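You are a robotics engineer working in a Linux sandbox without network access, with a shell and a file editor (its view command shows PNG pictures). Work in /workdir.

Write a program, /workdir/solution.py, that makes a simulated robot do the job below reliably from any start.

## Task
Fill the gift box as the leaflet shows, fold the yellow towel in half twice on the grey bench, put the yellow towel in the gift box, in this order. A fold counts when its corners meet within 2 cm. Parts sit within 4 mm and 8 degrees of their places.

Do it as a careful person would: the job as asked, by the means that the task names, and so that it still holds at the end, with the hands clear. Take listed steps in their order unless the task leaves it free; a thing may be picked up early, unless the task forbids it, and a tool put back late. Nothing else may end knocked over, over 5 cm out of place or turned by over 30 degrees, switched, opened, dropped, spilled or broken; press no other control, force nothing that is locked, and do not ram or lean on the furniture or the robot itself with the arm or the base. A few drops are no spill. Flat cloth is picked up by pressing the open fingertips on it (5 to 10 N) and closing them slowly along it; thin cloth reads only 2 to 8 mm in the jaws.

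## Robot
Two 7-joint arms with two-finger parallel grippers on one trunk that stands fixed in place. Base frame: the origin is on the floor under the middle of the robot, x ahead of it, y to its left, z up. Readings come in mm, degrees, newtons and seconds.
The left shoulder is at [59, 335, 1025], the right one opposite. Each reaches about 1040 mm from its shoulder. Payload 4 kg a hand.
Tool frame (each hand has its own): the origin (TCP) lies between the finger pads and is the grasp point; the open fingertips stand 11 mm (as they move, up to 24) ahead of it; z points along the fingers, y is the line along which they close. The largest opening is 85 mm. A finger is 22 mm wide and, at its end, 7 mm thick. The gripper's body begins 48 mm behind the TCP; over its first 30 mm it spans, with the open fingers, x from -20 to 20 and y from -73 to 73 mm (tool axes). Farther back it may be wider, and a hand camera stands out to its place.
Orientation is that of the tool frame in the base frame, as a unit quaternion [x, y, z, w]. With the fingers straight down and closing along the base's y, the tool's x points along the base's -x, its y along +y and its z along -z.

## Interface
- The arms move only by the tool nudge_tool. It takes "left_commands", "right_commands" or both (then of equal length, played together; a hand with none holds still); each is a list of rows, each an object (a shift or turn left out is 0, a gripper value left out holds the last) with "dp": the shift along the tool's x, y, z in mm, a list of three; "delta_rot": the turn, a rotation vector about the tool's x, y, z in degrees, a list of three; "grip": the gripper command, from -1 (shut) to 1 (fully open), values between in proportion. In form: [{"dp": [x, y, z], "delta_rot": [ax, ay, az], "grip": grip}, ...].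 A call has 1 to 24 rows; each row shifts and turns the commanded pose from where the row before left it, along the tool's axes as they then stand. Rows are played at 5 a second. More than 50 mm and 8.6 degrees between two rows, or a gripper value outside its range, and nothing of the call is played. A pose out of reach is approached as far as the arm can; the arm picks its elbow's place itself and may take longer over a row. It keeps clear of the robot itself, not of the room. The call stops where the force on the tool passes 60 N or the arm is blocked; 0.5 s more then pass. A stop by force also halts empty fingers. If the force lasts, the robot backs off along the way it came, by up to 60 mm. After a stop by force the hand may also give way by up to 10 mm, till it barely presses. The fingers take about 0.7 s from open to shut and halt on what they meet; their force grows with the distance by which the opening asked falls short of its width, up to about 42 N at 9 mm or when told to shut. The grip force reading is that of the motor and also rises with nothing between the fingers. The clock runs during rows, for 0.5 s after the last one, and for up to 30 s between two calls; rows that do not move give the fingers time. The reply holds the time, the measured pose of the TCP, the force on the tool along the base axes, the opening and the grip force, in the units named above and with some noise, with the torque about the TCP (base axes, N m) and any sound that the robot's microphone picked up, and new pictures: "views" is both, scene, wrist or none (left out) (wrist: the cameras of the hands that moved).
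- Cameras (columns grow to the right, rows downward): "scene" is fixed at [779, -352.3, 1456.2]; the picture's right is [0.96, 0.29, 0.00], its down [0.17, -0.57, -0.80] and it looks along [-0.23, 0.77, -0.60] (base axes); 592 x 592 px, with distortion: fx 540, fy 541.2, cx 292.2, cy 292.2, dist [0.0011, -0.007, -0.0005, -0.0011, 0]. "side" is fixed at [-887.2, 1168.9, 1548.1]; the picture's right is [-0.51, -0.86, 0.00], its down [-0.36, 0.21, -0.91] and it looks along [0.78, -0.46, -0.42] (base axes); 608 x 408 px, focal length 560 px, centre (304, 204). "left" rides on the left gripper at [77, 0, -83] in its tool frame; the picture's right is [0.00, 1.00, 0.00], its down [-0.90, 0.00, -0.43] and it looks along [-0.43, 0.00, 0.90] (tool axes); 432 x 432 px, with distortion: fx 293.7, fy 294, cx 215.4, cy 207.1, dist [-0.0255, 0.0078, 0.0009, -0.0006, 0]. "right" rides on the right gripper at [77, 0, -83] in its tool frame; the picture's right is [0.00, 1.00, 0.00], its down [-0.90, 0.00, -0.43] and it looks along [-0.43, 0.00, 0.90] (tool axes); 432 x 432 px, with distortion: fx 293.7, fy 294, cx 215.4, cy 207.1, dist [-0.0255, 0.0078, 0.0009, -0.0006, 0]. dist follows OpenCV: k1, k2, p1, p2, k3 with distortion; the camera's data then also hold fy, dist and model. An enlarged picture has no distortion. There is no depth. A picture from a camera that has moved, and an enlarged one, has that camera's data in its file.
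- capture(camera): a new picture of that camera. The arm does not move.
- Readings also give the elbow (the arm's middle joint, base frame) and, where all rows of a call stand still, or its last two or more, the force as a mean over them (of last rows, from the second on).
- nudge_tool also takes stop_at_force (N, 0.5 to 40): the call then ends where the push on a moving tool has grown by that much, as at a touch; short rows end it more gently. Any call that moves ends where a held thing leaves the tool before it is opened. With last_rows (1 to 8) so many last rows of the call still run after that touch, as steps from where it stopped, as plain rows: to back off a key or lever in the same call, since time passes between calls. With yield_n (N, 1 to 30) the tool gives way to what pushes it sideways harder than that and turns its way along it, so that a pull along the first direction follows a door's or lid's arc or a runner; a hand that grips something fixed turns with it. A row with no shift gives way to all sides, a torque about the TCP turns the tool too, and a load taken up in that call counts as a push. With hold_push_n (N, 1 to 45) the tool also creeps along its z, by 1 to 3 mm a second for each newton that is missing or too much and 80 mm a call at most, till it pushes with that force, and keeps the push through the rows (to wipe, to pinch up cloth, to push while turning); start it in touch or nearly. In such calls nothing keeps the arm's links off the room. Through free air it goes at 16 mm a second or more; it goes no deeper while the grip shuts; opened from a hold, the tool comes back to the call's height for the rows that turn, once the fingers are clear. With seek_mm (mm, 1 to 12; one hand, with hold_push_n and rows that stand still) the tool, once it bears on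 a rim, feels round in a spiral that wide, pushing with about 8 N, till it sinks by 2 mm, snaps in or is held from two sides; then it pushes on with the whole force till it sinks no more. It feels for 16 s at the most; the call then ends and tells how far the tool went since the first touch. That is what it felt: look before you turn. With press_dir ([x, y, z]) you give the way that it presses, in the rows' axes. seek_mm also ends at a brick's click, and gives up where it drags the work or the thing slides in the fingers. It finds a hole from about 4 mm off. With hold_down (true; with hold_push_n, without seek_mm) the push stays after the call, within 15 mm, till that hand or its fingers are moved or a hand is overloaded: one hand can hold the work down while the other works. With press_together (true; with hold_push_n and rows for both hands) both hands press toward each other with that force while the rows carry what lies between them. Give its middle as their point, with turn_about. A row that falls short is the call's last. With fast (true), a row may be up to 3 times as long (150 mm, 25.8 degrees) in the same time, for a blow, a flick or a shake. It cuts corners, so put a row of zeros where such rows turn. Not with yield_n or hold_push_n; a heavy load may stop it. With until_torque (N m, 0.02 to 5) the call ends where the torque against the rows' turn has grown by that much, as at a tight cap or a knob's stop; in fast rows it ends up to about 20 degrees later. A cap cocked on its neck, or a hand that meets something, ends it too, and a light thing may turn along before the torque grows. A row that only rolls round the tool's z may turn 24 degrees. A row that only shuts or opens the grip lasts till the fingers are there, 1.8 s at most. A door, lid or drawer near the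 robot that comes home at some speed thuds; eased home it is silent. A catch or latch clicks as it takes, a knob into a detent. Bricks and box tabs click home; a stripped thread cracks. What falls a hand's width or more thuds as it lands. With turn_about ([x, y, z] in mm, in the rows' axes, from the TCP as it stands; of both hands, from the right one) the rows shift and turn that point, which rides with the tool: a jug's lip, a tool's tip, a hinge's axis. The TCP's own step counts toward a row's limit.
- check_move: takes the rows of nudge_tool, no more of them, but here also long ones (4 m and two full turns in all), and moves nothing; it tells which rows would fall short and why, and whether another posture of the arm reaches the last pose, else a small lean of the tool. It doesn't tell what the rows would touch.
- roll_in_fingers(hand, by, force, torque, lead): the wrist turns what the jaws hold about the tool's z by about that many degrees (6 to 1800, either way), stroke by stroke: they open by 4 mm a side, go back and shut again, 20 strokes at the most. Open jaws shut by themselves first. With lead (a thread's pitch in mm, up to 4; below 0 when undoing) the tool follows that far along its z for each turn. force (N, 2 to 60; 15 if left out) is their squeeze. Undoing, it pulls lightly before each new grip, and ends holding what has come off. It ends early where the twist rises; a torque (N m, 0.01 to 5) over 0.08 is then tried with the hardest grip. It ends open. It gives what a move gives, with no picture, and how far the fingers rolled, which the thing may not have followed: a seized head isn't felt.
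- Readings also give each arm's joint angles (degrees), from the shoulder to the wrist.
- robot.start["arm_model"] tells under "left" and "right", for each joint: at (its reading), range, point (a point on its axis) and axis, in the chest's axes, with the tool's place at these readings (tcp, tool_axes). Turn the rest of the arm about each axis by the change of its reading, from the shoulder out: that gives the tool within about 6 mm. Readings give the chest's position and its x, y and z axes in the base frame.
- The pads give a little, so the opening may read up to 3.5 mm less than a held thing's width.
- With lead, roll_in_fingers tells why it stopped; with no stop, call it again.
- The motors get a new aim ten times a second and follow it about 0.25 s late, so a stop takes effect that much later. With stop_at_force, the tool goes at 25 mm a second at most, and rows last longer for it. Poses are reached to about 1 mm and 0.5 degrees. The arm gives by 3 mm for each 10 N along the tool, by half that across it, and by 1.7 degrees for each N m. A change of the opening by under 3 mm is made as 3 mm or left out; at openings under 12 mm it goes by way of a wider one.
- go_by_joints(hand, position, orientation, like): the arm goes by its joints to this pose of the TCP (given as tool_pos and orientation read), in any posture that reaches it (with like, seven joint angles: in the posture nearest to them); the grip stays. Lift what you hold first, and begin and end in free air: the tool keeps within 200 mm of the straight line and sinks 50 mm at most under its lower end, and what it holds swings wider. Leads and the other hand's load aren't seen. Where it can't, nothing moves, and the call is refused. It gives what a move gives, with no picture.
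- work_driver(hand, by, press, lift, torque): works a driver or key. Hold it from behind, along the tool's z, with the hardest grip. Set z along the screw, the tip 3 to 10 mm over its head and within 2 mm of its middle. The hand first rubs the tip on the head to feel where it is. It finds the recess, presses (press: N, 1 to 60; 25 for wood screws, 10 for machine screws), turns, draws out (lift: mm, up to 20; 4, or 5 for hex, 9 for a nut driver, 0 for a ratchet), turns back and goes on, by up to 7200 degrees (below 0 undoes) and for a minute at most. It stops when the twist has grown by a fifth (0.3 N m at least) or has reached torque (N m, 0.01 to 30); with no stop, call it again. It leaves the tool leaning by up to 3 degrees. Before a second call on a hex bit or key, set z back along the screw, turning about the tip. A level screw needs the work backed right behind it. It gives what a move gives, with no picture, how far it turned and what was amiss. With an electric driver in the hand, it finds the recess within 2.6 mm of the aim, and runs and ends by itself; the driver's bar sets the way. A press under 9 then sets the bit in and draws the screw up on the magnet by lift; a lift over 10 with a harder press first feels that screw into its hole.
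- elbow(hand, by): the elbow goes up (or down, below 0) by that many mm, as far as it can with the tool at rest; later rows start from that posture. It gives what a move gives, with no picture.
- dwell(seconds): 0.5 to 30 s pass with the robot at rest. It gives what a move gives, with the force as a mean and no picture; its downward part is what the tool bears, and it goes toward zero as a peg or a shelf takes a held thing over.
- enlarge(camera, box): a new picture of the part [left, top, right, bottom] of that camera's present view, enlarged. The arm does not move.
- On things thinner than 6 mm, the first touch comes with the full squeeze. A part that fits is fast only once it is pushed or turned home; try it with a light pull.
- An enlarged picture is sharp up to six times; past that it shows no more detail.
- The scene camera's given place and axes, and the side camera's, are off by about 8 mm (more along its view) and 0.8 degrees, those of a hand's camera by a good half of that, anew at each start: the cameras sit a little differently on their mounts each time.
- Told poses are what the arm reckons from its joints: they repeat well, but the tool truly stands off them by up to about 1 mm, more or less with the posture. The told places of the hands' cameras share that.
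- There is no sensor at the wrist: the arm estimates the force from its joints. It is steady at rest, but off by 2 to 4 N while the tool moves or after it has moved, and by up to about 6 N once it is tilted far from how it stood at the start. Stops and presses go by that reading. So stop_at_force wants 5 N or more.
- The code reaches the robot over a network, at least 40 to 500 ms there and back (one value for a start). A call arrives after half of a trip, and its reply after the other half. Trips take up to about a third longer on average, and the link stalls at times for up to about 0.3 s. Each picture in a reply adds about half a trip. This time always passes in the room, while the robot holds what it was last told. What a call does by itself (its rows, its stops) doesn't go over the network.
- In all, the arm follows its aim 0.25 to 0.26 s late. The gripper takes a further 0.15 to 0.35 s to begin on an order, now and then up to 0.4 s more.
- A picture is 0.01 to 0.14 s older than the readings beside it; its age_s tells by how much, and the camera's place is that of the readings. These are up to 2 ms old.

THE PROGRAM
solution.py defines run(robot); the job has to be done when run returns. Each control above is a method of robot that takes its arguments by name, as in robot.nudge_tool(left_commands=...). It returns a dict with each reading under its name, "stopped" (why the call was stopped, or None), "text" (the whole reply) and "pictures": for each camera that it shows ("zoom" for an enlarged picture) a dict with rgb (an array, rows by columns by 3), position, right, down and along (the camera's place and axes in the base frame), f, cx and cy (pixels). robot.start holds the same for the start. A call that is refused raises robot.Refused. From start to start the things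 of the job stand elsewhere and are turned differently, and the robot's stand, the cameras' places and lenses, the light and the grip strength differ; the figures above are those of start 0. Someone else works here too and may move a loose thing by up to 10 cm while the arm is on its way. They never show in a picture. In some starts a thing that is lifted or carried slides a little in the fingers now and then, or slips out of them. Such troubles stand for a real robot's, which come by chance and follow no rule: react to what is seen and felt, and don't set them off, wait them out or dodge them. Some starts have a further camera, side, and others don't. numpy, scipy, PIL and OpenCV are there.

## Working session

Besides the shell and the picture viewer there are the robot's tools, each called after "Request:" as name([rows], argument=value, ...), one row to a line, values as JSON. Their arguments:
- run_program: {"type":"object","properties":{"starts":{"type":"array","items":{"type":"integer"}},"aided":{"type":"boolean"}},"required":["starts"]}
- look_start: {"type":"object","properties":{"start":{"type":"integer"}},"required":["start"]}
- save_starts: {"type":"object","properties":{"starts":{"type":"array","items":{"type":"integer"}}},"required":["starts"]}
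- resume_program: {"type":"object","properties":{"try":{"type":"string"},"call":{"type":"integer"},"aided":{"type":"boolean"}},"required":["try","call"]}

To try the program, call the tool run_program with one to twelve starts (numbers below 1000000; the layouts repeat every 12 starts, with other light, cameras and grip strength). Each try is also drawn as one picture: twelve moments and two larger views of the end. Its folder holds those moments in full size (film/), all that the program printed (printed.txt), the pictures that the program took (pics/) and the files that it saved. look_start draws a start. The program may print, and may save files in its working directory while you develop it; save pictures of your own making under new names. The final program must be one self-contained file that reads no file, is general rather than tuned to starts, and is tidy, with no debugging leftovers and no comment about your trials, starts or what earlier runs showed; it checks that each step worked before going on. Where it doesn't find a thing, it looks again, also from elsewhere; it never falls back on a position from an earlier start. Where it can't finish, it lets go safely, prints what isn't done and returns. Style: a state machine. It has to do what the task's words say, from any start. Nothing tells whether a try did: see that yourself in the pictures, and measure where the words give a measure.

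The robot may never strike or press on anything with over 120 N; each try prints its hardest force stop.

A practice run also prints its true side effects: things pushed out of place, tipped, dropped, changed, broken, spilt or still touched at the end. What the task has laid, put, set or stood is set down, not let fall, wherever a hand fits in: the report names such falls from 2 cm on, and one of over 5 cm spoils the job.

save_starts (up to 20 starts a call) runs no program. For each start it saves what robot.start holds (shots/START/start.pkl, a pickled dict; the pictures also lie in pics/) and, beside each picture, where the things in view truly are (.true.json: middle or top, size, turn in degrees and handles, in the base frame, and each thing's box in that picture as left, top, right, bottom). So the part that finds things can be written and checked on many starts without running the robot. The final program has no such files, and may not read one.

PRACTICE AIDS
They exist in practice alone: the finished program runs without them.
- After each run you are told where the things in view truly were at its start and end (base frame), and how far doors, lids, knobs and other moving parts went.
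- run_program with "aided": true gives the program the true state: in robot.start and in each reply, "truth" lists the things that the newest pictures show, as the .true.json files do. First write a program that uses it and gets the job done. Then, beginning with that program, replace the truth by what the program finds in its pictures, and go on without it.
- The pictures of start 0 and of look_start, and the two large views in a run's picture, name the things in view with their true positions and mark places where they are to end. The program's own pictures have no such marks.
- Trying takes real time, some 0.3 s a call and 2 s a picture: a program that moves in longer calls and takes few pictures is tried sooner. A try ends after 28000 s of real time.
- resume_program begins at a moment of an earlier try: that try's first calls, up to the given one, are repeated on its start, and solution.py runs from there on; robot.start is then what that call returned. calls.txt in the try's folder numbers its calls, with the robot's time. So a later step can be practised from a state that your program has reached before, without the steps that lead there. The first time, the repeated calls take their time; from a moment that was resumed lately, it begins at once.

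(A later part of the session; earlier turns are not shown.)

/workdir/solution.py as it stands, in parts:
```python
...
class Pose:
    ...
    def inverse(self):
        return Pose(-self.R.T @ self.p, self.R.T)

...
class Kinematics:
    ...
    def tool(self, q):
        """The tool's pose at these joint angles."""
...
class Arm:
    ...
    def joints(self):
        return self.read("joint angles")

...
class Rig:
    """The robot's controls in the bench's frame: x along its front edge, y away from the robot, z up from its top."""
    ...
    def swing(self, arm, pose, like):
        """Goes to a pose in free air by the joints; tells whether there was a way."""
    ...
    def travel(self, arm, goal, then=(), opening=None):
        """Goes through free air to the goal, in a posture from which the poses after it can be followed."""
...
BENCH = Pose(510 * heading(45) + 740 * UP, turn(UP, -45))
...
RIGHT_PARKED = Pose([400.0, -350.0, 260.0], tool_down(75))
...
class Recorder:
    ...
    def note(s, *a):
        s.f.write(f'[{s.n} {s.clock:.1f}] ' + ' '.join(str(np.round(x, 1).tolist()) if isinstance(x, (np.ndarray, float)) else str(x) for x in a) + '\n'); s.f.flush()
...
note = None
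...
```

View /workdir/v/a.png

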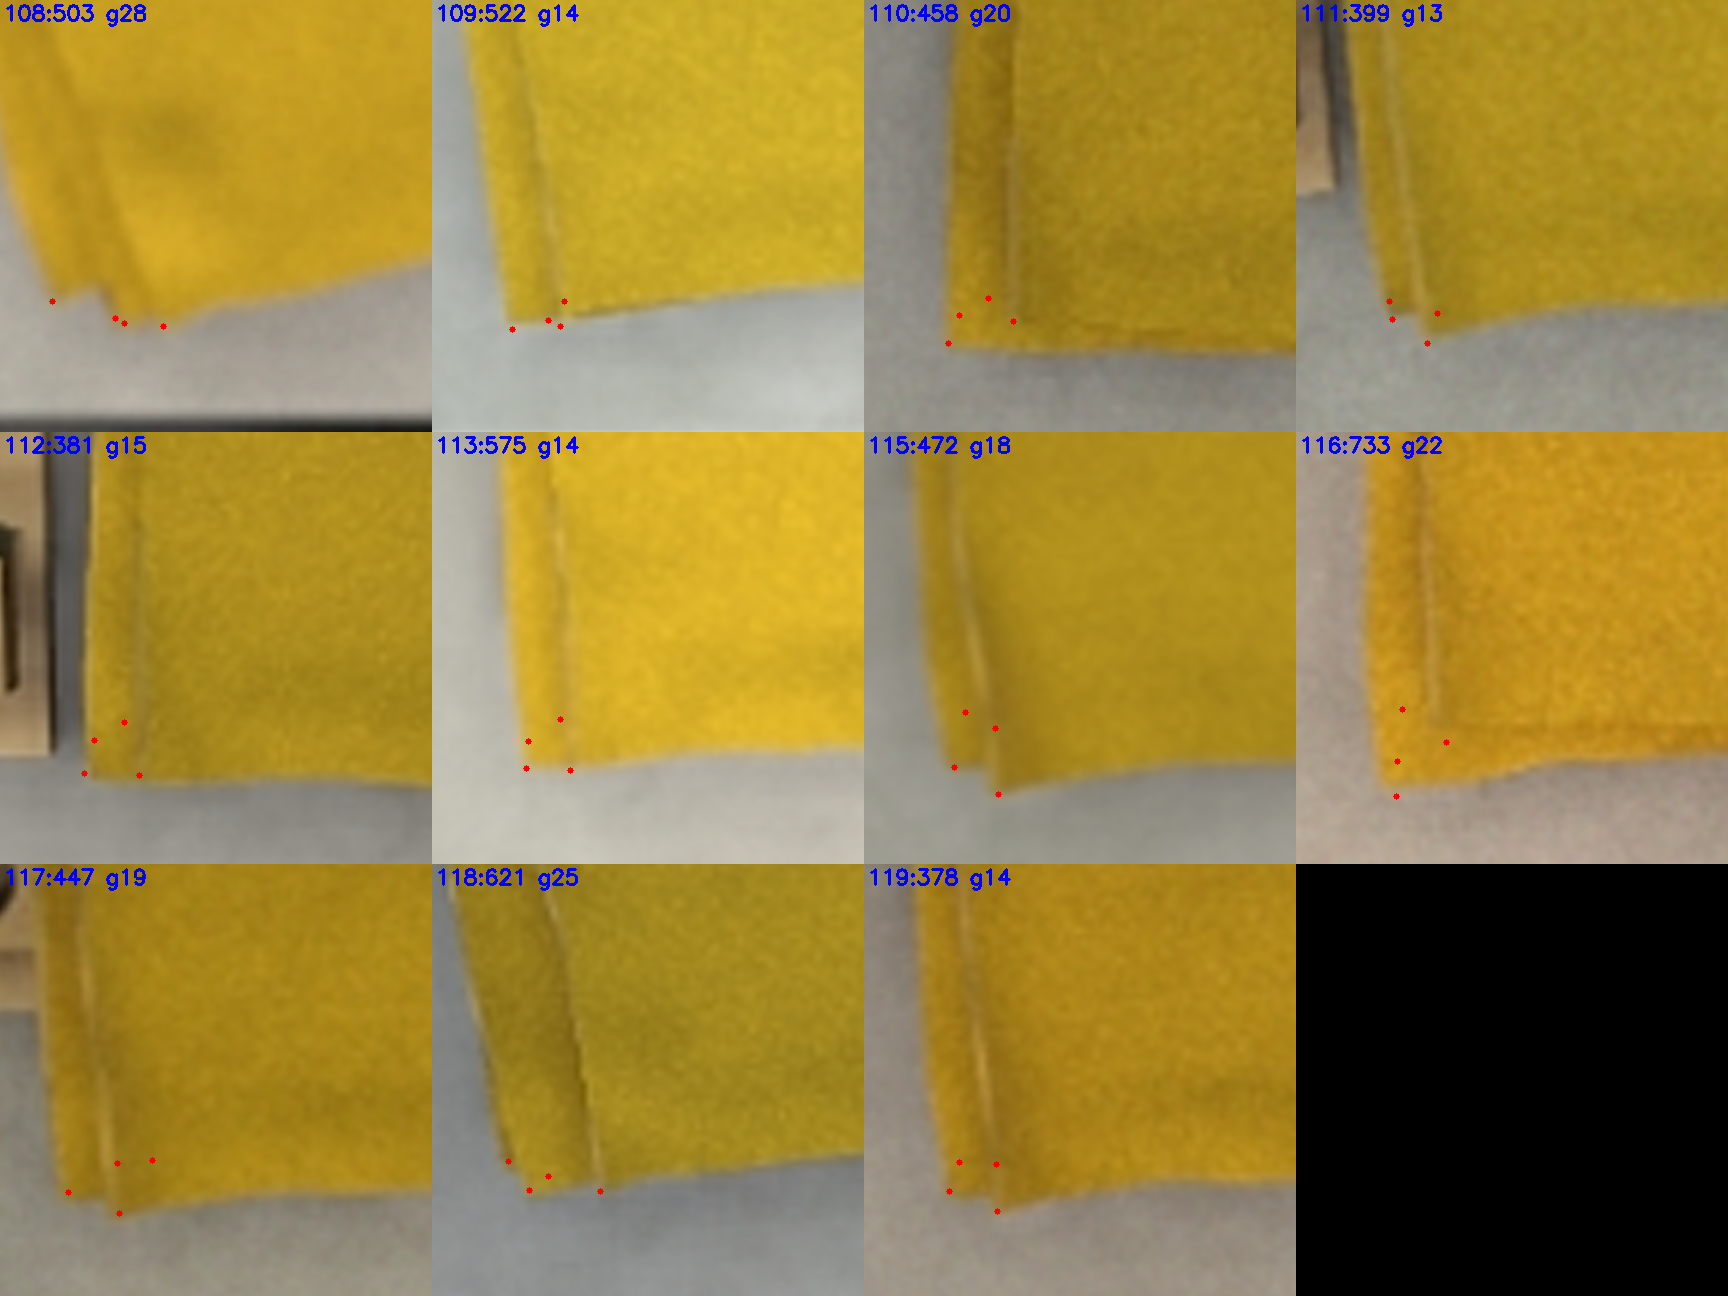

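```bash
cd /workdir/dev; ./lg 049 'TROUBLE' 150; grep -h -i 'refus' /workdir/runs/049_start11[03]/calls.txt | cut -c1-260 | head; cat d_rec.py
```

```text
== runs/049_start108
== runs/049_start109
[283 381.4] TROUBLE take_ends a move was cut short (stopped in row 4 (left hand): the held thing left the tool; the commanded pose is now the measured
[296 406] TROUBLE take_ends the fingers did not get hold of the towel
[333 491.4] TROUBLE spread the fingers did not get hold of the towel
[373 578.4] TROUBLE spread a move was cut short (stopped in row 8 (left hand): the held thing left the tool; the commanded pose is now the measured on
[427 677] TROUBLE take_ends the towel is not in view
== runs/049_start110
[112 156.8] TROUBLE take the souvenir cup is not where it was
[212 318] TROUBLE put_in the blue face paint stick slipped from the fingers
[319 498.9] TROUBLE take the black face paint stick slipped from the fingers
== runs/049_start111
== runs/049_start112
== runs/049_start113
[291 388.1] TROUBLE put_in the teal face paint stick slipped from the fingers
[344 472.3] TROUBLE put_in the left arm finds no way to the place
[346 476.5] TROUBLE aim_again the left arm finds no way to the place
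[347 479.3] TROUBLE put_down the left arm finds no way to the place
[422 632.5] TROUBLE take_ends the fingers did not get hold of the towel
== runs/049_start114
[162 201.2] TROUBLE take the pin box is not where it was
[430 543.2] TROUBLE choose the black face paint stick was not found
[577 730.6] TROUBLE look_again the black face paint stick was not found
[727 926.7] TROUBLE look_again the black face paint stick was not found
[878 1125.2] TROUBLE look_again the black face paint stick was not found
[1027 1318.8] TROUBLE look_again the black face paint stick was not found
[1177 1511.8] TROUBLE look_again the black face paint stick was not found
[1330 1710.2] TROUBLE look_again the black face paint stick was not found
[1481 1910.4] TROUBLE look_again the black face paint stick was not found
== runs/049_start115
[300 428.6] TROUBLE take_ends a move was cut short (stopped in row 9 (left hand): the held thing left the tool; the commanded pose is now the measured
[493 833.9] TROUBLE take_ends the towel is not in view
== runs/049_start116
[274 308.8] TROUBLE put_in the bead box does not go into its pocket
[525 594.9] TROUBLE put_in the box is not where it was
[557 645.1] TROUBLE take_ends the fingers did not get hold of the towel
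== runs/049_start117
[168 245] TROUBLE set_aside the red face paint stick slipped from the fingers
[195 284.7] TROUBLE take the fingers did not close on the pin box as they should
== runs/049_start118
== runs/049_start119


import pickle, time as _time, traceback
class TimeUp(BaseException): pass
class Recorder:
    def __init__(s, robot):
        s._r, s.start, s.Refused, s.log, s.n = robot, robot.start, robot.Refused, [], 0
        s.log.append(('start', {}, s.strip(robot.start))); s.t0 = _time.time()
        s.f = open('log.txt', 'w'); s.clock = 0
    def strip(s, r):
        r = dict(r); r['pictures'] = {k: {a: b for a, b in p.items() if a != 'rgb'} for k, p in r.get('pictures', {}).items()}
        return r
    def note(s, *a):
        s.f.write(f'[{s.n} {s.clock:.1f}] ' + ' '.join(str(np.round(x, 1).tolist()) if isinstance(x, (np.ndarray, float)) else str(x) for x in a) + '\n'); s.f.flush()
    def __getattr__(s, name):
        def f(**kw):
            t = _time.time()
            if t - s.t0 > globals().get('REAL_LIMIT', 1300): raise TimeUp()
            try: r = getattr(s._r, name)(**kw)
            except s.Refused as e:
                s.note('REFUSED', name, str(e)[:300]); raise
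            s.n += 1; s.clock = r.get('clock', s.clock)
            s.log.append((name, kw, s.strip(r)))
            hands = [h for h in ('left', 'right') if h + '_commands' in kw or kw.get('hand') == h]
            msg = ' '.join(f"{h[0]}{r[h+'_tool_pos']} w{r[h+'_width']} F{r[h+'_force']} J{[round(a) for a in r[h+'_joint angles']]}" for h in hands if h + '_tool_pos' in r)
            opt = {k: v for k, v in kw.items() if not k.endswith('commands') and k not in ('position', 'orientation', 'like', 'hand')}
            s.note('  .', name[:5], opt or '', msg, r['stopped'] or '', r.get('sound', '') or '', f'({_time.time()-t:.0f}s)')
            odd = [l for l in r['text'].split('\n') if not l.startswith(('clock', 'left_', 'right_', 'chest', 'taken')) and 'joints allow' not in l and 'stops so far' not in l and 'times; it' not in l and l != r['stopped']]
            if odd: s.note('  !', odd)
            return r
        return f
    def save(s):
        s.note('real', _time.time() - s.t0)
        pickle.dump(s.log, open('log.pkl', 'wb'))
note = None
def run(robot, _run=run):
    global note
    rec = Recorder(robot); note = rec.note
    try: _run(rec)
    except TimeUp: print('time up')
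    except Exception:
        rec.note(traceback.format_exc()); print(traceback.format_exc()[-80:])
    finally: rec.save()
```

```bash
cd /workdir/dev; cat m_pack.py
```

```text
# ---------------------------------------------------------------- filling the box

RIGHT_PARKED = Pose([400.0, -350.0, 260.0], tool_down(75))
SURVEY_SIDES = (((-15, 18), (195, 18), (250, 20)), ((30, 22), (150, 22), (90, -15)))
# Where to try in turn, across and along the fingers' closing line, while a part comes down on its pocket's rim.
PROBES = [(0, 0), (0, 0), (1.5, 0), (-1.5, 0), (0, 1.4), (0, -1.4), (3, 0), (-3, 0), (1.8, 1.5), (-1.8, -1.5), (1.8, -1.5), (-1.8, 1.5), (4.5, 0), (-4.5, 0)]


class Packing:
    """The left hand's work on the parts, and what is known about the things on the bench."""

    def __init__(self, rig):
        self.rig, self.arm = rig, rig.left
        self.box = self.board = None
        self.leaflet, self.heap, self.loose, self.seated, self.cleared = [], [], {}, [], []
        self.part = self.held = self.width = None
        self.vain_searches = 0
        self.grasps = {part: grasps(part) for part in PARTS}

    def poses(self):
        return {**self.loose, **{part: self.box * seat(part) for part in self.seated}}

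    def obstacles(self, but=None):
        board = [(solid, self.board * Pose(middle)) for solid, middle in Board.pieces]
        heap = [(solid, pose) for solid, pose in self.heap if but not in self.loose or solid.distance(pose.local(self.loose[but].p)) > 15]
        others = [(part.solid, pose) for part, pose in self.poses().items() if part is not but]
        return self.leaflet + heap + board + box_obstacles(self.box) + others

    def next_part(self):
        return next((part for part in PARTS if part not in self.seated), None)

    # Looking

    def look_from(self, target, side, tilt, distance, arm=None):
        arm = arm or self.arm
        self.rig.travel(arm, viewpoint(arm, np.array(target, float), side, tilt, distance), opening=None if self.held else 85.0)
        return self.rig.look(arm.name, steady=True)

    def overview(self, x, y):
        return self.look_from([x, y, 0], 90, -17, 520)

    def see_board(self):
        return self.overview(self.board.p[0] if self.board else self.arm.kin.shoulder[0] - 75, 220)

    def in_view(self, view, box):
        """Which of the insert's edge points show, with neither the fingers nor a part before them."""
        bodies = [(box * seat(part)).apply(np.maximum(part.solid.corners(), [-99, -99, POCKET_DEPTH - part.solid.half[2]]) * [1.04, 1.04, 1])
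                  for part in self.seated]
        mask = behind_fingers(view) | painted(view, bodies, 1)
        if self.held:
            mask |= painted(view, [(view.tool * self.held).apply(self.part.solid.corners())], 5)
        pixels = view.project(box.apply(EDGE_POINTS))
        return view.inside(pixels, 6) & (sample(mask.astype(np.float32), pixels[None])[0] < 0.1)

    def find_box(self):
        for x, y in ([self.box.p[:2]] if self.box else []) + [(300, 230), (420, 200), (150, 200), (350, 120)]:
            view = self.overview(x, y)
            box = find_box(view, self.in_view, self.seated, self.box)
            if box:
                self.box = box
                note('BOX', box.p, azimuth(box.R[:, 0]))  #D
                return view
        raise Trouble("the gift box was not found")

    def see_box(self, reaches, least):
        """Corrects the box's pose from where the hand is; `least` is the share of its edges that has to agree."""
        view = self.rig.look("left", steady=True)
        box, share, count = fit_box([view], self.box, self.in_view, reaches=reaches)
        note('SEEBOX', f'{share:.2f} of {count}', (box.p - self.box.p), azimuth(self.box.R.T @ box.R[:, 0]) * 10)  #D
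        if count > 50 and share < least:
            raise Trouble("the box is not where it was")
        if share * count > 30 and share > 0.5:
            self.box = box
        return view

    def calibrate(self, arm):
        """Learns from views all round the insert how this hand's camera sits on its mount; returns the box's pose."""
        insert = self.box.apply([-92, 0, INSERT_TOP])
        outward = azimuth(insert - arm.kin.shoulder)
        views = [self.look_from(insert, outward + side, tilt, 380, arm) for side, tilt in ((90, -35), (90, 20), (0, -25), (-90, 20), (-90, -35))]
        box = fit_box(views, self.box, self.in_view, calibrate=True, reaches=(10.0, 6.0, 3.0, 1.5, 1.2))[0]
        shares = [fit_box([view], box, self.in_view, reaches=(1.5,))[1] for view in views]
        note('CALIB' if arm is self.arm else 'RCAL', np.round(shares, 2).tolist(), box.p, azimuth(box.R[:, 0]), views[0].mount[:3], np.degrees(views[0].mount[3:]) * 10)  #D
        if min(shares) < 0.3:
            views[0].mount[:] = 0
            raise Trouble("the views of the box do not agree")
        return box

    def survey(self, parts, x, sides, overview=None, least=1.25):
        """Looks at the bench round x from three sides, and notes the poses of the parts that fit with at least this merit."""
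        region = (x - 290, -50, 4), (x + 290, 440, 125)
        wholes, closeups = [overview or self.overview(x, 220)], {part: [] for part in parts}
        for side, tilt in sides:
            view = self.look_from([x, 190, 30], side, tilt, 400)
            wholes.append(view)
            for part in parts:
                for spot in blobs(wholes, part, *region, count=3 if part.colour == "black" else 1):
                    if view.inside(view.project(spot), 10):
                        closeups[part].append(self.rig.look_at("left", spot, 60))
        for part in parts:
            best = least, None, None
            for spot in blobs(wholes, part, *region, count=3):
                near = [view for view in closeups[part] if view.inside(view.project(spot), 70)]
                if len(near) > 1 and best[0] < 1.3:
                    best = max(best, (*best_fit(wholes, near, part, spot), near), key=lambda fit: fit[0])
            _, pose, near = best
            if pose:
                self.note_part(part, at_rest(near, part, pose), near)
                note('PART', part.colour, best[0] * 100, self.poses()[part].p, self.poses()[part].R[:, 2] * 100, true_error(self.rig, part, self.poses()[part]))  #D
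        return wholes

    def note_part(self, part, pose, views):
        """Notes a part as in its place or as loose. The top of a box is its lettered end."""
        there = (self.box * seat(part)).inverse() * pose
        if norm(there.p) < 9 and angle_between(there.R[:, 2], UP) < 12:
            self.seated.append(part)
        else:
            self.loose[part] = pose if part.solid.foot or lettering(views, part, pose) > 0 else pose * OVER

    def take_stock(self):
        """Finds the board, what else is in the way, and the parts whose places are not known."""
        def missing():
            return [part for part in PARTS if part not in self.poses()]

        view = self.see_board()
        x = view.on_level(view.c, 0)[0]
        self.loose = {part: pose for part, pose in self.loose.items() if not is_gone(view, part, pose)}
        wholes = self.survey(missing(), x, SURVEY_SIDES[0], view, 1.15) if missing() else [view]
        self.board = Board().find(wholes) or self.board
        if self.board is None:
            raise Trouble("the board was not found")
        self.leaflet, self.heap = leaflet_obstacle(view) or self.leaflet, heap_obstacle(view) or self.heap
        elsewhere = (0, 1, -1)[self.vain_searches % 3]
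        for x, sides, least in ((x, 1, 1.15), (x + 280, 0, 1.2), (self.box.p[0], 0, 1.25), (x - 120, 1, 1.15),
                                (x + 280, 1, 1.15), (self.box.p[0] + 100, 1, 1.2), (x, 0, 1.0)):
            if self.next_part() in missing():
                self.survey(missing(), x + 50 * elsewhere, np.add(SURVEY_SIDES[sides], [20 * elsewhere, 0]), least=least)
        if self.next_part() in missing():
            self.vain_searches += 1
            raise Trouble(f"the {self.next_part().title} was not found")

    def check_box(self):
        """Looks again at the parts that were put in, closely at those that seem amiss."""
        view = self.find_box()
        doubtful = [part for part in self.seated if not self.sits(view, part)]
        self.seated = [part for part in self.seated if part not in doubtful]
        for sides in SURVEY_SIDES:
            doubtful = [part for part in doubtful if part not in self.poses()]
            if doubtful:
                self.survey(doubtful, self.box.apply([-92, 0, 0])[0], sides, view)

    def sits(self, view, part):
        pose = self.box * seat(part)
        seen, _ = refine([view], part, pose, np.diag([0.5, 0.5, 4.0, 0.05, 0.05, 0.01]), 0.3, (4.0, 3.0, 2.0, 1.2))
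        note('SITS', part.colour, np.round(agreement(view, part, pose), 2).tolist(), seen.p - pose.p, turn_between(seen.R, pose.R))  #D
        return not is_gone(view, part, pose) and norm(seen.p - pose.p) < 11 and turn_between(seen.R, pose.R) < 12

    # Taking

    def plan(self, part):
        """What to move next so that this part can go in: a part, its Move, and whether that leads into the pocket."""
        pose, obstacles = self.loose[part], self.obstacles(part)
        direct = plan_move(self.arm, part, self.grasps[part], pose, alike(part, self.box * seat(part)), obstacles)
        if direct and direct.cost < 6.8:
            return part, direct, True
        aside = plan_aside(self.arm, part, self.grasps[part], pose, obstacles)
        if direct and (aside is None or aside.cost > direct.cost - 1):
            return part, direct, True
        if aside:
            return part, aside, False
        for other in sorted(self.loose, key=lambda other: norm(self.loose[other].p - pose.p))[1:4]:
            if norm(self.loose[other].p - pose.p) < 150 and self.cleared.count((part, other)) < 2:
                aside = plan_aside(self.arm, other, self.grasps[other], self.loose[other], self.obstacles(other))
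                if aside:
                    self.cleared.append((part, other))
                    return other, aside, False
        del self.loose[part]
        raise Trouble(f"the hand cannot get at the {part.title}")

    def shun(self, part, failed):
        """Makes grasps like one that has failed less likely to be chosen again."""
        for grasp in self.grasps[part]:
            grasp.cost += 1.0 * (abs(grasp.tilt - failed.tilt) < 20)

    def has_moved(self, view, part, pose):
        """Whether both the part's colour and, at a closer look, its edges are gone from its place."""
        return is_gone(view, part, pose) and refine([self.rig.look_at("left", pose.p, 48)], part, pose, 0.2 * SLIDING, slack=0.0)[1] < 0.25

    def check_loose(self):
        view = self.rig.look("left", steady=True)
        for part in [part for part, pose in self.loose.items() if self.has_moved(view, part, pose)]:
            del self.loose[part]
            raise Trouble(f"the {part.title} is not where it was")

    def take(self, part, move):
        """Grips the part as planned, if the last looks find all as it was, and lifts it."""
        rig, arm, reach, planned = self.rig, self.arm, move.take, self.loose[part]
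        rig.travel(arm, reach.above, [reach.pose], opening=reach.opening)
        self.check_loose()
        pose, edges = refine([rig.look_at("left", planned.p, 48)], part, planned, 0.5 * SLIDING, slack=0.0)
        note('TAKE', part.colour, f'cost {move.cost:.1f} tilt {move.grasp.tilt} down {move.grasp.down} open {reach.opening} edges {edges:.2f}', pose.p - planned.p, true_error(rig, part, pose))  #D
        if edges < 0.22:
            del self.loose[part]
            raise Trouble(f"the {part.title} is not where it was")
        reach = Reach(pose * planned.inverse() * reach.pose, reach.opening, (reach.above.p - reach.pose.p)[2])
        fingertips = reach.pose.apply(hand_points(reach.opening))[:, 2].min()
        rig.go({arm: [reach.raised(max(25, pose.apply(part.solid.corners())[:, 2].max() + 12 - fingertips))]}, speed=120.0)
        self.check_loose()
        del self.loose[part]
        if rig.move({arm: [reach.pose]}, speed=25.0, stop_at_force=7):
            raise Trouble(f"the fingers met something on their way to the {part.title}")
        rig.grip([arm], move.grasp.width - 5)
        note('GRIP', arm.width, 'for', move.grasp.width, arm.read('finger_force'), arm.force, arm.pose.p - reach.pose.p)  #D
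        if not -3.8 < arm.width - move.grasp.width < 2:
            rig.grip([arm], reach.opening)
            raise Trouble(f"the fingers did not close on the {part.title} as they should")
        self.part, self.width = part, move.grasp.width
        self.held = arm.pose.inverse() * pose.shifted(reach.pose.R[:, 1] * (reach.pose.R[:, 1] @ (arm.pose.p - reach.pose.p)))
        self.carry([reach.raised(35), reach.above], speed=100.0)

    def holds(self):
        """Whether a part is still between the fingers."""
        if self.held and self.arm.width < self.width - 3.8:
            self.held = None
        return self.held is not None

    def check_hold(self):
        if not self.holds():
            raise Trouble(f"the {self.part.title} slipped from the fingers")

    def carry(self, poses, **options):
        why = self.rig.move({self.arm: poses}, **options)
        self.check_hold()
        if why:
            raise Trouble(f"the {self.part.title} could not be carried on ({why})")

    # Putting

    def see_hold(self, way, doubt):
        part, tool = self.part, self.arm.pose
        pose = tool * self.held
        seen = in_fingers(self.rig.look_at("left", pose.p, part.solid.half[2] + 16), part, pose, way, doubt)
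        note('HELD prior', true_error(self.rig, part, pose), 'fit', true_error(self.rig, part, seen))  #D
        self.held = tool.inverse() * seen

    def way_to(self, goals):
        """The hand's way to the best of these places for the held part and that place; None if there is none."""
        put = plan_put(self.arm, self.part, self.held.inverse(), self.width, goals, self.obstacles(), self.arm.joints)
        return put and put[1]

    def insert(self, reach, least):
        """Sets the held part into its pocket; `least` is the share of the box's edges that has to be where expected."""
        rig, arm, part = self.rig, self.arm, self.part
        goal = min(alike(part, seat(part)), key=lambda pose: turn_between(self.box.R @ pose.R, (reach.pose * self.held).R))
        if part.solid.foot:
            goal = Pose(goal.p, frame(UP, self.box.R.T @ (reach.pose * self.held).R[:, 0]))

        def over(height, probe=(0, 0)):
            pose = (self.box * goal * self.held.inverse()).shifted(height * UP)
            return pose.shifted(probe[0] * np.cross(pose.R[:, 1], UP) + probe[1] * pose.R[:, 1])

        def lower(probe):
            self.carry([over(POCKET_DEPTH + 5, probe)], speed=40.0)
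            rig.move({arm: [over(-12, probe)]}, speed=14.0, stop_at_force=6)
            self.check_hold()
            note('IN', probe, self.box.R.T @ (arm.pose.p - over(0).p), arm.force)  #D
            return (arm.pose.p - over(0).p)[2]

        rig.travel(arm, reach.above, [reach.pose])
        self.check_hold()
        self.see_box((8.0, 4.0, 2.0, 1.2), least)
        self.see_hold(UP, 0.12)
        self.carry([over(POCKET_DEPTH + 55), over(POCKET_DEPTH + 14)], speed=70.0)
        self.see_box((3.0, 1.5, 1.0), 0.28)
        for probe in PROBES:
            height = lower(probe)
            if height < POCKET_DEPTH - 7:
                break
            if height > POCKET_DEPTH - 2:
                self.held = arm.pose.inverse() * (arm.pose * self.held).shifted((POCKET_DEPTH - height) * UP)
            self.carry([arm.pose.shifted(10 * UP)], speed=40.0)
            self.see_box((3.0, 1.5, 1.0), 0.28)
            self.see_hold(np.cross(arm.pose.R[:, 1], UP), 0.04)
        else:
            self.carry([over(POCKET_DEPTH + 70)], speed=70.0)
            raise Trouble(f"the {part.title} does not go into its pocket")
        self.release(reach.opening)
        self.seated.append(part)
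        if not self.sits(self.see_box((3.0, 1.5, 1.0), 0.0), part):
            self.check_box()

    def release(self, opening):
        reach = Reach(self.arm.pose, opening, 90)
        self.rig.grip([self.arm], opening)
        self.held = None
        self.rig.move({self.arm: [reach.raised(35), reach.above]}, speed=100.0)

    def set_aside(self, reach):
        """Sets the held part down on the bench."""
        rig, arm, goal = self.rig, self.arm, reach.pose * self.held
        rig.travel(arm, reach.above, [reach.pose])
        self.check_hold()
        rig.look("left", steady=True)
        self.see_hold(goal.R[:, 2], 0.12)
        pose = goal * self.held.inverse()
        self.carry([pose.shifted(18 * UP)], speed=80.0)
        rig.move({arm: [pose.shifted(-10 * UP)]}, speed=14.0, stop_at_force=5)
        note('ASIDE', arm.pose.p - pose.p, arm.force)  #D
        self.loose[self.part] = goal
        self.release(reach.opening)

    def put_down(self):
        """Frees the hand of the part it holds, at any free spot."""
        pose = self.arm.pose * self.held
        for lying in (False, True):
            for spot in free_spots(pose.p, self.obstacles()):
                reach = self.way_to(resting_places(self.part, pose, spot, lying))
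                if reach:
                    return self.set_aside(reach)
        return self.lower_here()

    def lower_here(self):
        """Lowers the held part just as it is held, over a free spot, until it bears, and lets go."""
        place = (self.arm.pose * self.held).p
        self.rig.move({self.arm: [self.arm.pose.shifted(level(next(free_spots(place, self.obstacles())) - place))]}, speed=80.0)
        self.rig.move({self.arm: [self.arm.pose.shifted(-place[2] * UP)]}, speed=20.0, stop_at_force=5)
        self.release(self.width + 12)

    def back_off(self):
        """Lifts the hand straight out from among the things."""
        if self.arm.pose.p[2] < 150:
            reach = Reach(self.arm.pose, 0, 90)
            self.rig.move({self.arm: [reach.raised(35), reach.above]}, speed=80.0)
```

```bash
cd /workdir/dev; grep -h REFUSED /workdir/runs/049_start113/log.txt | cut -c1-330 | sort -k4 | uniq -f3 -c | head; grep -c REFUSED /workdir/runs/049_start1*/log.txt | tr '\n' ' '; awk '{n=substr($1,2)+0} n>=340 && n<=347' /workdir/runs/049_start113/log.txt | grep -v REFUSED | cut -c1-200; ./lo 049_start116 225 280 130 'SEEBOX\|HELD'
```

```text
     26 [341 465.2] REFUSED go_by_joints it found no way there; nothing moved
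/workdir/runs/049_start108/log.txt:0 /workdir/runs/049_start109/log.txt:0 /workdir/runs/049_start110/log.txt:3 /workdir/runs/049_start111/log.txt:0 /workdir/runs/049_start112/log.txt:0 /workdir/runs/049_start113/log.txt:26 /workdir/runs/049_start114/log.txt:0 /workdir/runs/049_start115/log.txt:0 /workdir/runs/049_start116/log.txt:0 /workdir/runs/049_start117/log.txt:0 /workdir/runs/049_start118/log.txt:0 /workdir/runs/049_start119/log.txt:0 [340 464.1]   . nudge  l[307.9, 675.0, 908.1] w18.7 F[-2.1, 0.3, -0.3] J[-106, 41, -78, 116, -121, -53, 130]   (4s)
[340 464.1] STATE put_in
[341 465.2]   . nudge  l[302.2, 668.7, 970.6] w18.7 F[0.2, -0.5, 0.2] J[-112, 37, -88, 111, -130, -60, 137]   (2s)
[342 467.7]   . go_by  l[404.3, 711.3, 1028.4] w18.7 F[-1.8, 0.7, -1.4] J[-77, 25, -57, 98, -129, -60, 137]   (5s)
[343 470.0]   . go_by  l[472.3, 685.2, 1068.4] w18.7 F[-1.5, 0.7, 1.3] J[-45, 20, -29, 93, -130, -61, 138]   (4s)
[344 472.3]   . go_by  l[530.9, 637.9, 1227.6] w18.7 F[-3.1, 0.3, 0.2] J[-13, 10, -2, 85, -129, -61, 137]   (4s)
[344 472.3] TROUBLE put_in the left arm finds no way to the place
[344 472.3] STATE aim_again
[345 473.7]   . go_by  l[538.8, 625.5, 1228.2] w18.7 F[-2.6, 1.1, 2.1] J[-12, 10, -2, 84, -129, -61, 137]   (1s)
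[346 476.5]   . go_by  l[669.8, 598.1, 1360.5] w18.7 F[-2.9, 1.0, 3.1] J[-9, 10, 1, 85, -100, -31, 96]   (5s)
[346 476.5] TROUBLE aim_again the left arm finds no way to the place
[346 476.5] STATE put_down
[347 479.3]   . go_by  l[593.1, 732.2, 1361.6] w18.7 F[-1.0, 0.6, 2.8] J[-23, 10, 1, 85, -99, -30, 96]   (4s)
[347 479.3] TROUBLE put_down the left arm finds no way to the place
[347 479.3] STATE lower_here
[225 263.7] HOLD 0.23 [0.3,0,0.1] 0 False
[225 263.7] HOLD 0.22 [0.4,0,-0.1] 0 False
[225 263.7] HOLD 0.54 [-0.2,0,0.3] 2.6 True
[227 267.4] IN (3,0) [3.5,0.4,21.2] [0.5,0.8,2.4]
[231 270.2] HOLD 0.28 [-0.6,0,-0] 0 False
[231 270.2] HOLD 0.38 [-6.4,0,2] 0 True
[231 270.2] HOLD 0.58 [-0.4,0.1,-0.2] 2.4 True
[233 273.3] IN (-3,0) [-3.1,0.1,21.6] [0.6,1.3,1.3]
[237 275.4] HOLD 0.28 [-0.7,0.1,-0] 0 False
[237 275.4] HOLD 0.23 [-1.3,0.1,0.3] 0 False
[237 275.4] HOLD 0.48 [-1.5,0.1,0.5] 1.2 True
[239 278.7] IN (1.8,1.5) [2.1,1.6,17.8] [0.8,0.9,0]
[243 280.8] HOLD 0.21 [0,0.1,-0.1] 0 False
[243 280.8] HOLD 0.30 [0.1,0.1,-0.1] 0 False
[243 280.8] HOLD 0.42 [-0.1,0.1,0.1] 0.9 True
[245 283.8] IN (-1.8,-1.5) [-1.7,-1.5,20.1] [-0.5,0.5,0.7]
[249 285.9] HOLD 0.38 [-0,0,-0] 0 True
[249 285.9] HOLD 0.42 [-0.1,0,-0] 0 False
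[249 285.9] HOLD 0.44 [-0.1,0,0] 0.1 False
[251 289.1] IN (1.8,-1.5) [1.8,-1.6,17.3] [0.3,0.1,1.9]
[255 291.1] HOLD 0.39 [0,0.1,-0] 0 True
[255 291.1] HOLD 0.43 [0,0.1,-0] 0 False
[255 291.1] HOLD 0.43 [0,0.1,-0] 0.1 False
[257 294.1] IN (-1.8,1.5) [-2.1,1.4,20.1] [0.8,0.1,1.5]
[261 296.2] HOLD 0.41 [-0,0.1,-0] 0 True
[261 296.2] HOLD 0.41 [-0,0.1,-0] 0 False
[261 296.2] HOLD 0.42 [-0,0.1,-0] 0.1 False
[263 299.4] IN (4.5,0) [4.6,-0.1,18] [-0.7,-0.3,1.5]
[267 301.5] HOLD 0.37 [0.2,0.1,0.1] 0 True
[267 301.5] HOLD 0.53 [1.5,0.1,-0.7] 0 True
[267 301.5] HOLD 0.60 [1.9,0.1,-0.8] 1.2 True
[269 304.5] IN (-4.5,0) [-4.8,0.4,21.7] [0.8,0.4,0.5]
[273 306.6] HOLD 0.14 [-0.6,0.1,-0.1] 0 False
[273 306.6] HOLD 0.27 [-1.2,0.1,0.3] 0 False
[273 306.6] HOLD 0.44 [1.9,0.1,-0.2] 4.3 True
[274 308.8] TROUBLE put_in the bead box does not go into its pocket
[277 312.8] FINDBOX [(0.93,205),(0.05,222),(0.08,101),(0.89,205)]
[277 312.8] BOX [347.6,205.9,0] -2.1
```

```bash
cd /workdir/dev; cat mx mj; cat > x60.py <<'E'
def run(robot):
    rig = Rig(robot, BENCH); arm = rig.left; kin = arm.kin
    def go(q, tag=''):
        q = np.array(q, float); ok = rig.swing(arm, kin.tool(q), q)
        note(tag, ok, q.round().tolist(), (rig.base.inverse() * kin.tool(q)).p.round(), arm.joints.round().tolist()); return ok
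    rig.travel(rig.right, RIGHT_PARKED)
    for hub in ((10, 85), (-20, 90), (-15, 115), (10, 120), (-30, 120)):
        a, b = hub
        go([-13, a, 0, b, 0, 70, 0], 'HUB')
        for w in ([-30, 40, 30], [-60, 10, 60], [-90, -20, 100], [-129, -61, 137], [-100, -31, 96], [-70, 0, 55], [-40, 30, 15], [-10, 60, -30]):
            go([-13, a, 0, b, *w])
E
./mx x60.py; tail -5 /workdir/solution.py
```

```text
#!/bin/sh
/workdir/dev/mk m_col.py m_out.py m_box.py m_part.py m_hand.py m_plan.py m_pack.py m_cloth.py x_base.py "$@"
#!/bin/sh
# dev build of the whole job; extra files (overrides) go after m_job.py
/workdir/dev/mk m_col.py m_out.py m_box.py m_part.py m_hand.py m_plan.py m_pack.py m_cloth.py m_job.py "$@"
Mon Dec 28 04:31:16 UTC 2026
    try: _run(rec)
    except TimeUp: print('time up')
    except Exception:
        rec.note(traceback.format_exc()); print(traceback.format_exc()[-80:])
    finally: rec.save()
```

Request:
run_program(starts=[113])

```text
start 113: the program ran to its end; ended at 129 s after 46 calls; force stops 0; side effects: none; picture: runs/050_start113/film.png
truly, at the start (base frame, mm): gift box middle [774.0, 241.0, 758.0], turned 144.0 degrees; orange souvenir cup middle [335.0, 862.0, 760.0], turned 52.0 degrees; green sticker roll middle [252.0, 726.0, 772.0], turned -12.0 degrees; purple pin box middle [291.0, 532.0, 765.0], turned 38.0 degrees; pink bead box middle [393.0, 779.0, 779.0], turned 42.0 degrees; red face paint stick middle [262.0, 569.0, 784.0], turned 147.0 degrees; blue face paint stick middle [204.0, 655.0, 784.0], turned -140.0 degrees; black face paint stick middle [310.0, 677.0, 784.0], turned -172.0 degrees; teal face paint stick middle [282.0, 649.0, 784.0], turned 12.0 degrees; yellow towel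 middle [596.0, 437.0, 770.0], its own corners [[531.0, 349.0, 744.0], [603.0, 428.0, 742.0], [640.0, 538.0, 753.0], [564.0, 382.0, 802.0]], 17% lying open; grey bench top [912.0, 361.0, 740.0], turned -45.0 degrees; gift box top [735.0, 270.0, 744.0], turned 144.0 degrees; keepsake board middle [320.0, 703.0, 751.0], turned -49.0 degrees
truly, at the end (base frame, mm): gift box middle [774.0, 241.0, 758.0], turned 144.0 degrees; orange souvenir cup middle [335.0, 862.0, 760.0], turned 52.0 degrees; green sticker roll middle [252.0, 726.0, 772.0], turned -12.0 degrees; purple pin box middle [291.0, 532.0, 765.0], turned 38.0 degrees; pink bead box middle [393.0, 779.0, 779.0], turned 42.0 degrees; red face paint stick middle [262.0, 569.0, 784.0], turned 147.0 degrees; blue face paint stick middle [204.0, 655.0, 784.0], turned -140.0 degrees; black face paint stick middle [310.0, 677.0, 784.0], turned -172.0 degrees; teal face paint stick middle [282.0, 649.0, 784.0], turned 12.0 degrees; yellow towel middle [596.0, 437.0, 770.0], its own corners [[531.0, 349.0, 744.0], [603.0, 428.0, 742.0], [640.0, 538.0, 753.0], [564.0, 382.0, 802.0]], 17% lying open; grey bench top [912.0, 361.0, 740.0], turned -45.0 degrees; gift box top [735.0, 270.0, 744.0], turned 144.0 degrees
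```

```bash
cd /workdir/dev; grep -v '  \. ' /workdir/runs/050_start113/log.txt | grep -v REFUSED | cut -c1-150 | sed 's/\.0\b//g; s/, /,/g'
```

```text
[2 10.8] HUB True [-13,10,0,85,0,70,0] [514,435,1113] [-16,10,-3,85,0,70,-0]
[3 13]  True [-13,10,0,85,-30,40,30] [674,370,1219] [-15,10,-2,85,-29,40,30]
[4 15.3]  True [-13,10,0,85,-60,10,60] [740,439,1358] [-15,10,-3,85,-57,10,57]
[5 18.1]  True [-13,10,0,85,-90,-20,100] [695,585,1386] [-12,10,2,85,-90,-20,99]
[6 20.9]  True [-13,10,0,85,-129,-61,137] [520,652,1229] [-14,10,-1,86,-128,-61,136]
[7 23.8]  True [-13,10,0,85,-100,-31,96] [656,629,1361] [-11,10,2,85,-100,-31,96]
[8 26.8]  True [-13,10,0,85,-70,0,55] [737,486,1385] [-14,10,-2,85,-72,-0,57]
[9 29.3]  True [-13,10,0,85,-40,30,15] [709,378,1270] [-11,10,2,85,-42,30,16]
[10 32.4]  True [-13,10,0,85,-10,60,-30] [575,401,1135] [-11,10,3,85,-11,60,-29]
[11 34.6] HUB True [-13,-20,0,90,0,70,0] [402,409,1291] [-12,-20,1,90,0,70,-0]
[12 36.9]  True [-13,-20,0,90,-30,40,30] [505,331,1447] [-12,-20,0,90,-29,40,29]
[13 39.2]  True [-13,-20,0,90,-60,10,60] [506,385,1607] [-10,-20,2,90,-57,9,58]
[14 42.1]  True [-13,-20,0,90,-90,-20,100] [450,529,1627] [-13,-20,0,90,-89,-19,99]
[15 44.9]  True [-13,-20,0,90,-129,-61,137] [355,614,1419] [-12,-20,0,90,-128,-61,137]
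[16 47.9]  True [-13,-20,0,90,-100,-31,96] [425,575,1592] [-12,-20,0,90,-100,-31,96]
[17 50.9]  True [-13,-20,0,90,-70,0,55] [491,430,1634] [-13,-20,0,90,-68,0,53]
[18 53.5]  True [-13,-20,0,90,-40,30,15] [515,333,1508] [-13,-20,0,90,-41,30,16]
[19 56.5]  True [-13,-20,0,90,-10,60,-30] [448,372,1333] [-13,-20,0,90,-10,60,-30]
[20 58.8] HUB True [-13,-15,0,115,0,70,0] [308,387,1072] [-12,-15,1,115,0,70,0]
[21 61.1]  True [-13,-15,0,115,-30,40,30] [476,324,1166] [-12,-15,1,115,-29,40,29]
[22 63.5]  True [-13,-15,0,115,-60,10,60] [554,396,1297] [-13,-15,0,115,-61,11,62]
[23 66.2]  True [-13,-15,0,115,-90,-20,100] [511,543,1326] [-14,-15,-0,115,-90,-20,100]
[24 69]  True [-13,-15,0,115,-129,-61,137] [323,607,1183] [-12,-15,1,115,-128,-61,137]
[25 71.8]  True [-13,-15,0,115,-100,-31,96] [470,586,1303] [-12,-15,0,115,-100,-31,96]
[26 74.8]  True [-13,-15,0,115,-70,0,55] [553,444,1323] [-10,-15,2,115,-74,-1,59]
[27 77.8]  True [-13,-15,0,115,-40,30,15] [515,333,1213] [-12,-15,1,115,-39,30,15]
[28 81]  True [-13,-15,0,115,-10,60,-30] [370,354,1090] [-13,-15,0,115,-10,60,-30]
[29 83.2] HUB True [-13,10,0,120,0,70,0] [263,377,946] [-12,10,2,120,-0,70,0]
[30 85.5]  True [-13,10,0,120,-30,40,30] [457,320,953] [-13,10,-0,120,-30,40,30]
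[31 87.8]  True [-13,10,0,120,-60,10,60] [587,404,1021] [-14,10,-1,120,-61,10,61]
[32 90.5]  True [-13,10,0,120,-90,-20,100] [559,554,1050] [-10,10,3,120,-89,-19,99]
[33 93.4]  True [-13,10,0,120,-129,-61,137] [324,607,1010] [-10,10,3,120,-129,-60,137]
[34 96.2]  True [-13,10,0,120,-100,-31,96] [511,595,1045] [-12,10,1,120,-100,-31,96]
[35 99.1]  True [-13,10,0,120,-70,0,55] [597,454,1038] [-13,10,0,120,-76,-0,61]
[36 101.8]  True [-13,10,0,120,-40,30,15] [514,333,974] [-12,10,1,120,-40,30,15]
[37 104.8]  True [-13,10,0,120,-10,60,-30] [327,344,935] [-12,10,1,120,-10,60,-30]
[38 107.3] HUB True [-13,-30,0,120,0,70,0] [265,377,1098] [-12,-30,1,120,0,70,-0]
[39 109.7]  True [-13,-30,0,120,-30,40,30] [415,310,1217] [-12,-30,1,120,-29,40,30]
[40 112.1]  True [-13,-30,0,120,-60,10,60] [469,377,1362] [-14,-30,-0,120,-61,11,61]
[41 114.8]  True [-13,-30,0,120,-90,-20,100] [421,522,1389] [-14,-30,-0,120,-89,-19,99]
[42 117.7]  True [-13,-30,0,120,-129,-61,137] [260,592,1219] [-10,-30,1,120,-127,-62,135]
[43 120.5]  True [-13,-30,0,120,-100,-31,96] [385,566,1362] [-13,-30,0,120,-99,-31,95]
[44 123.4]  True [-13,-30,0,120,-70,0,55] [463,423,1389] [-12,-30,0,120,-64,-1,49]
[45 126.1]  True [-13,-30,0,120,-40,30,15] [445,317,1271] [-12,-30,1,120,-39,29,14]
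[46 129.1]  True [-13,-30,0,120,-10,60,-30] [323,343,1125] [-13,-30,0,120,-10,60,-30]
[46 129.1] real 153.3
```

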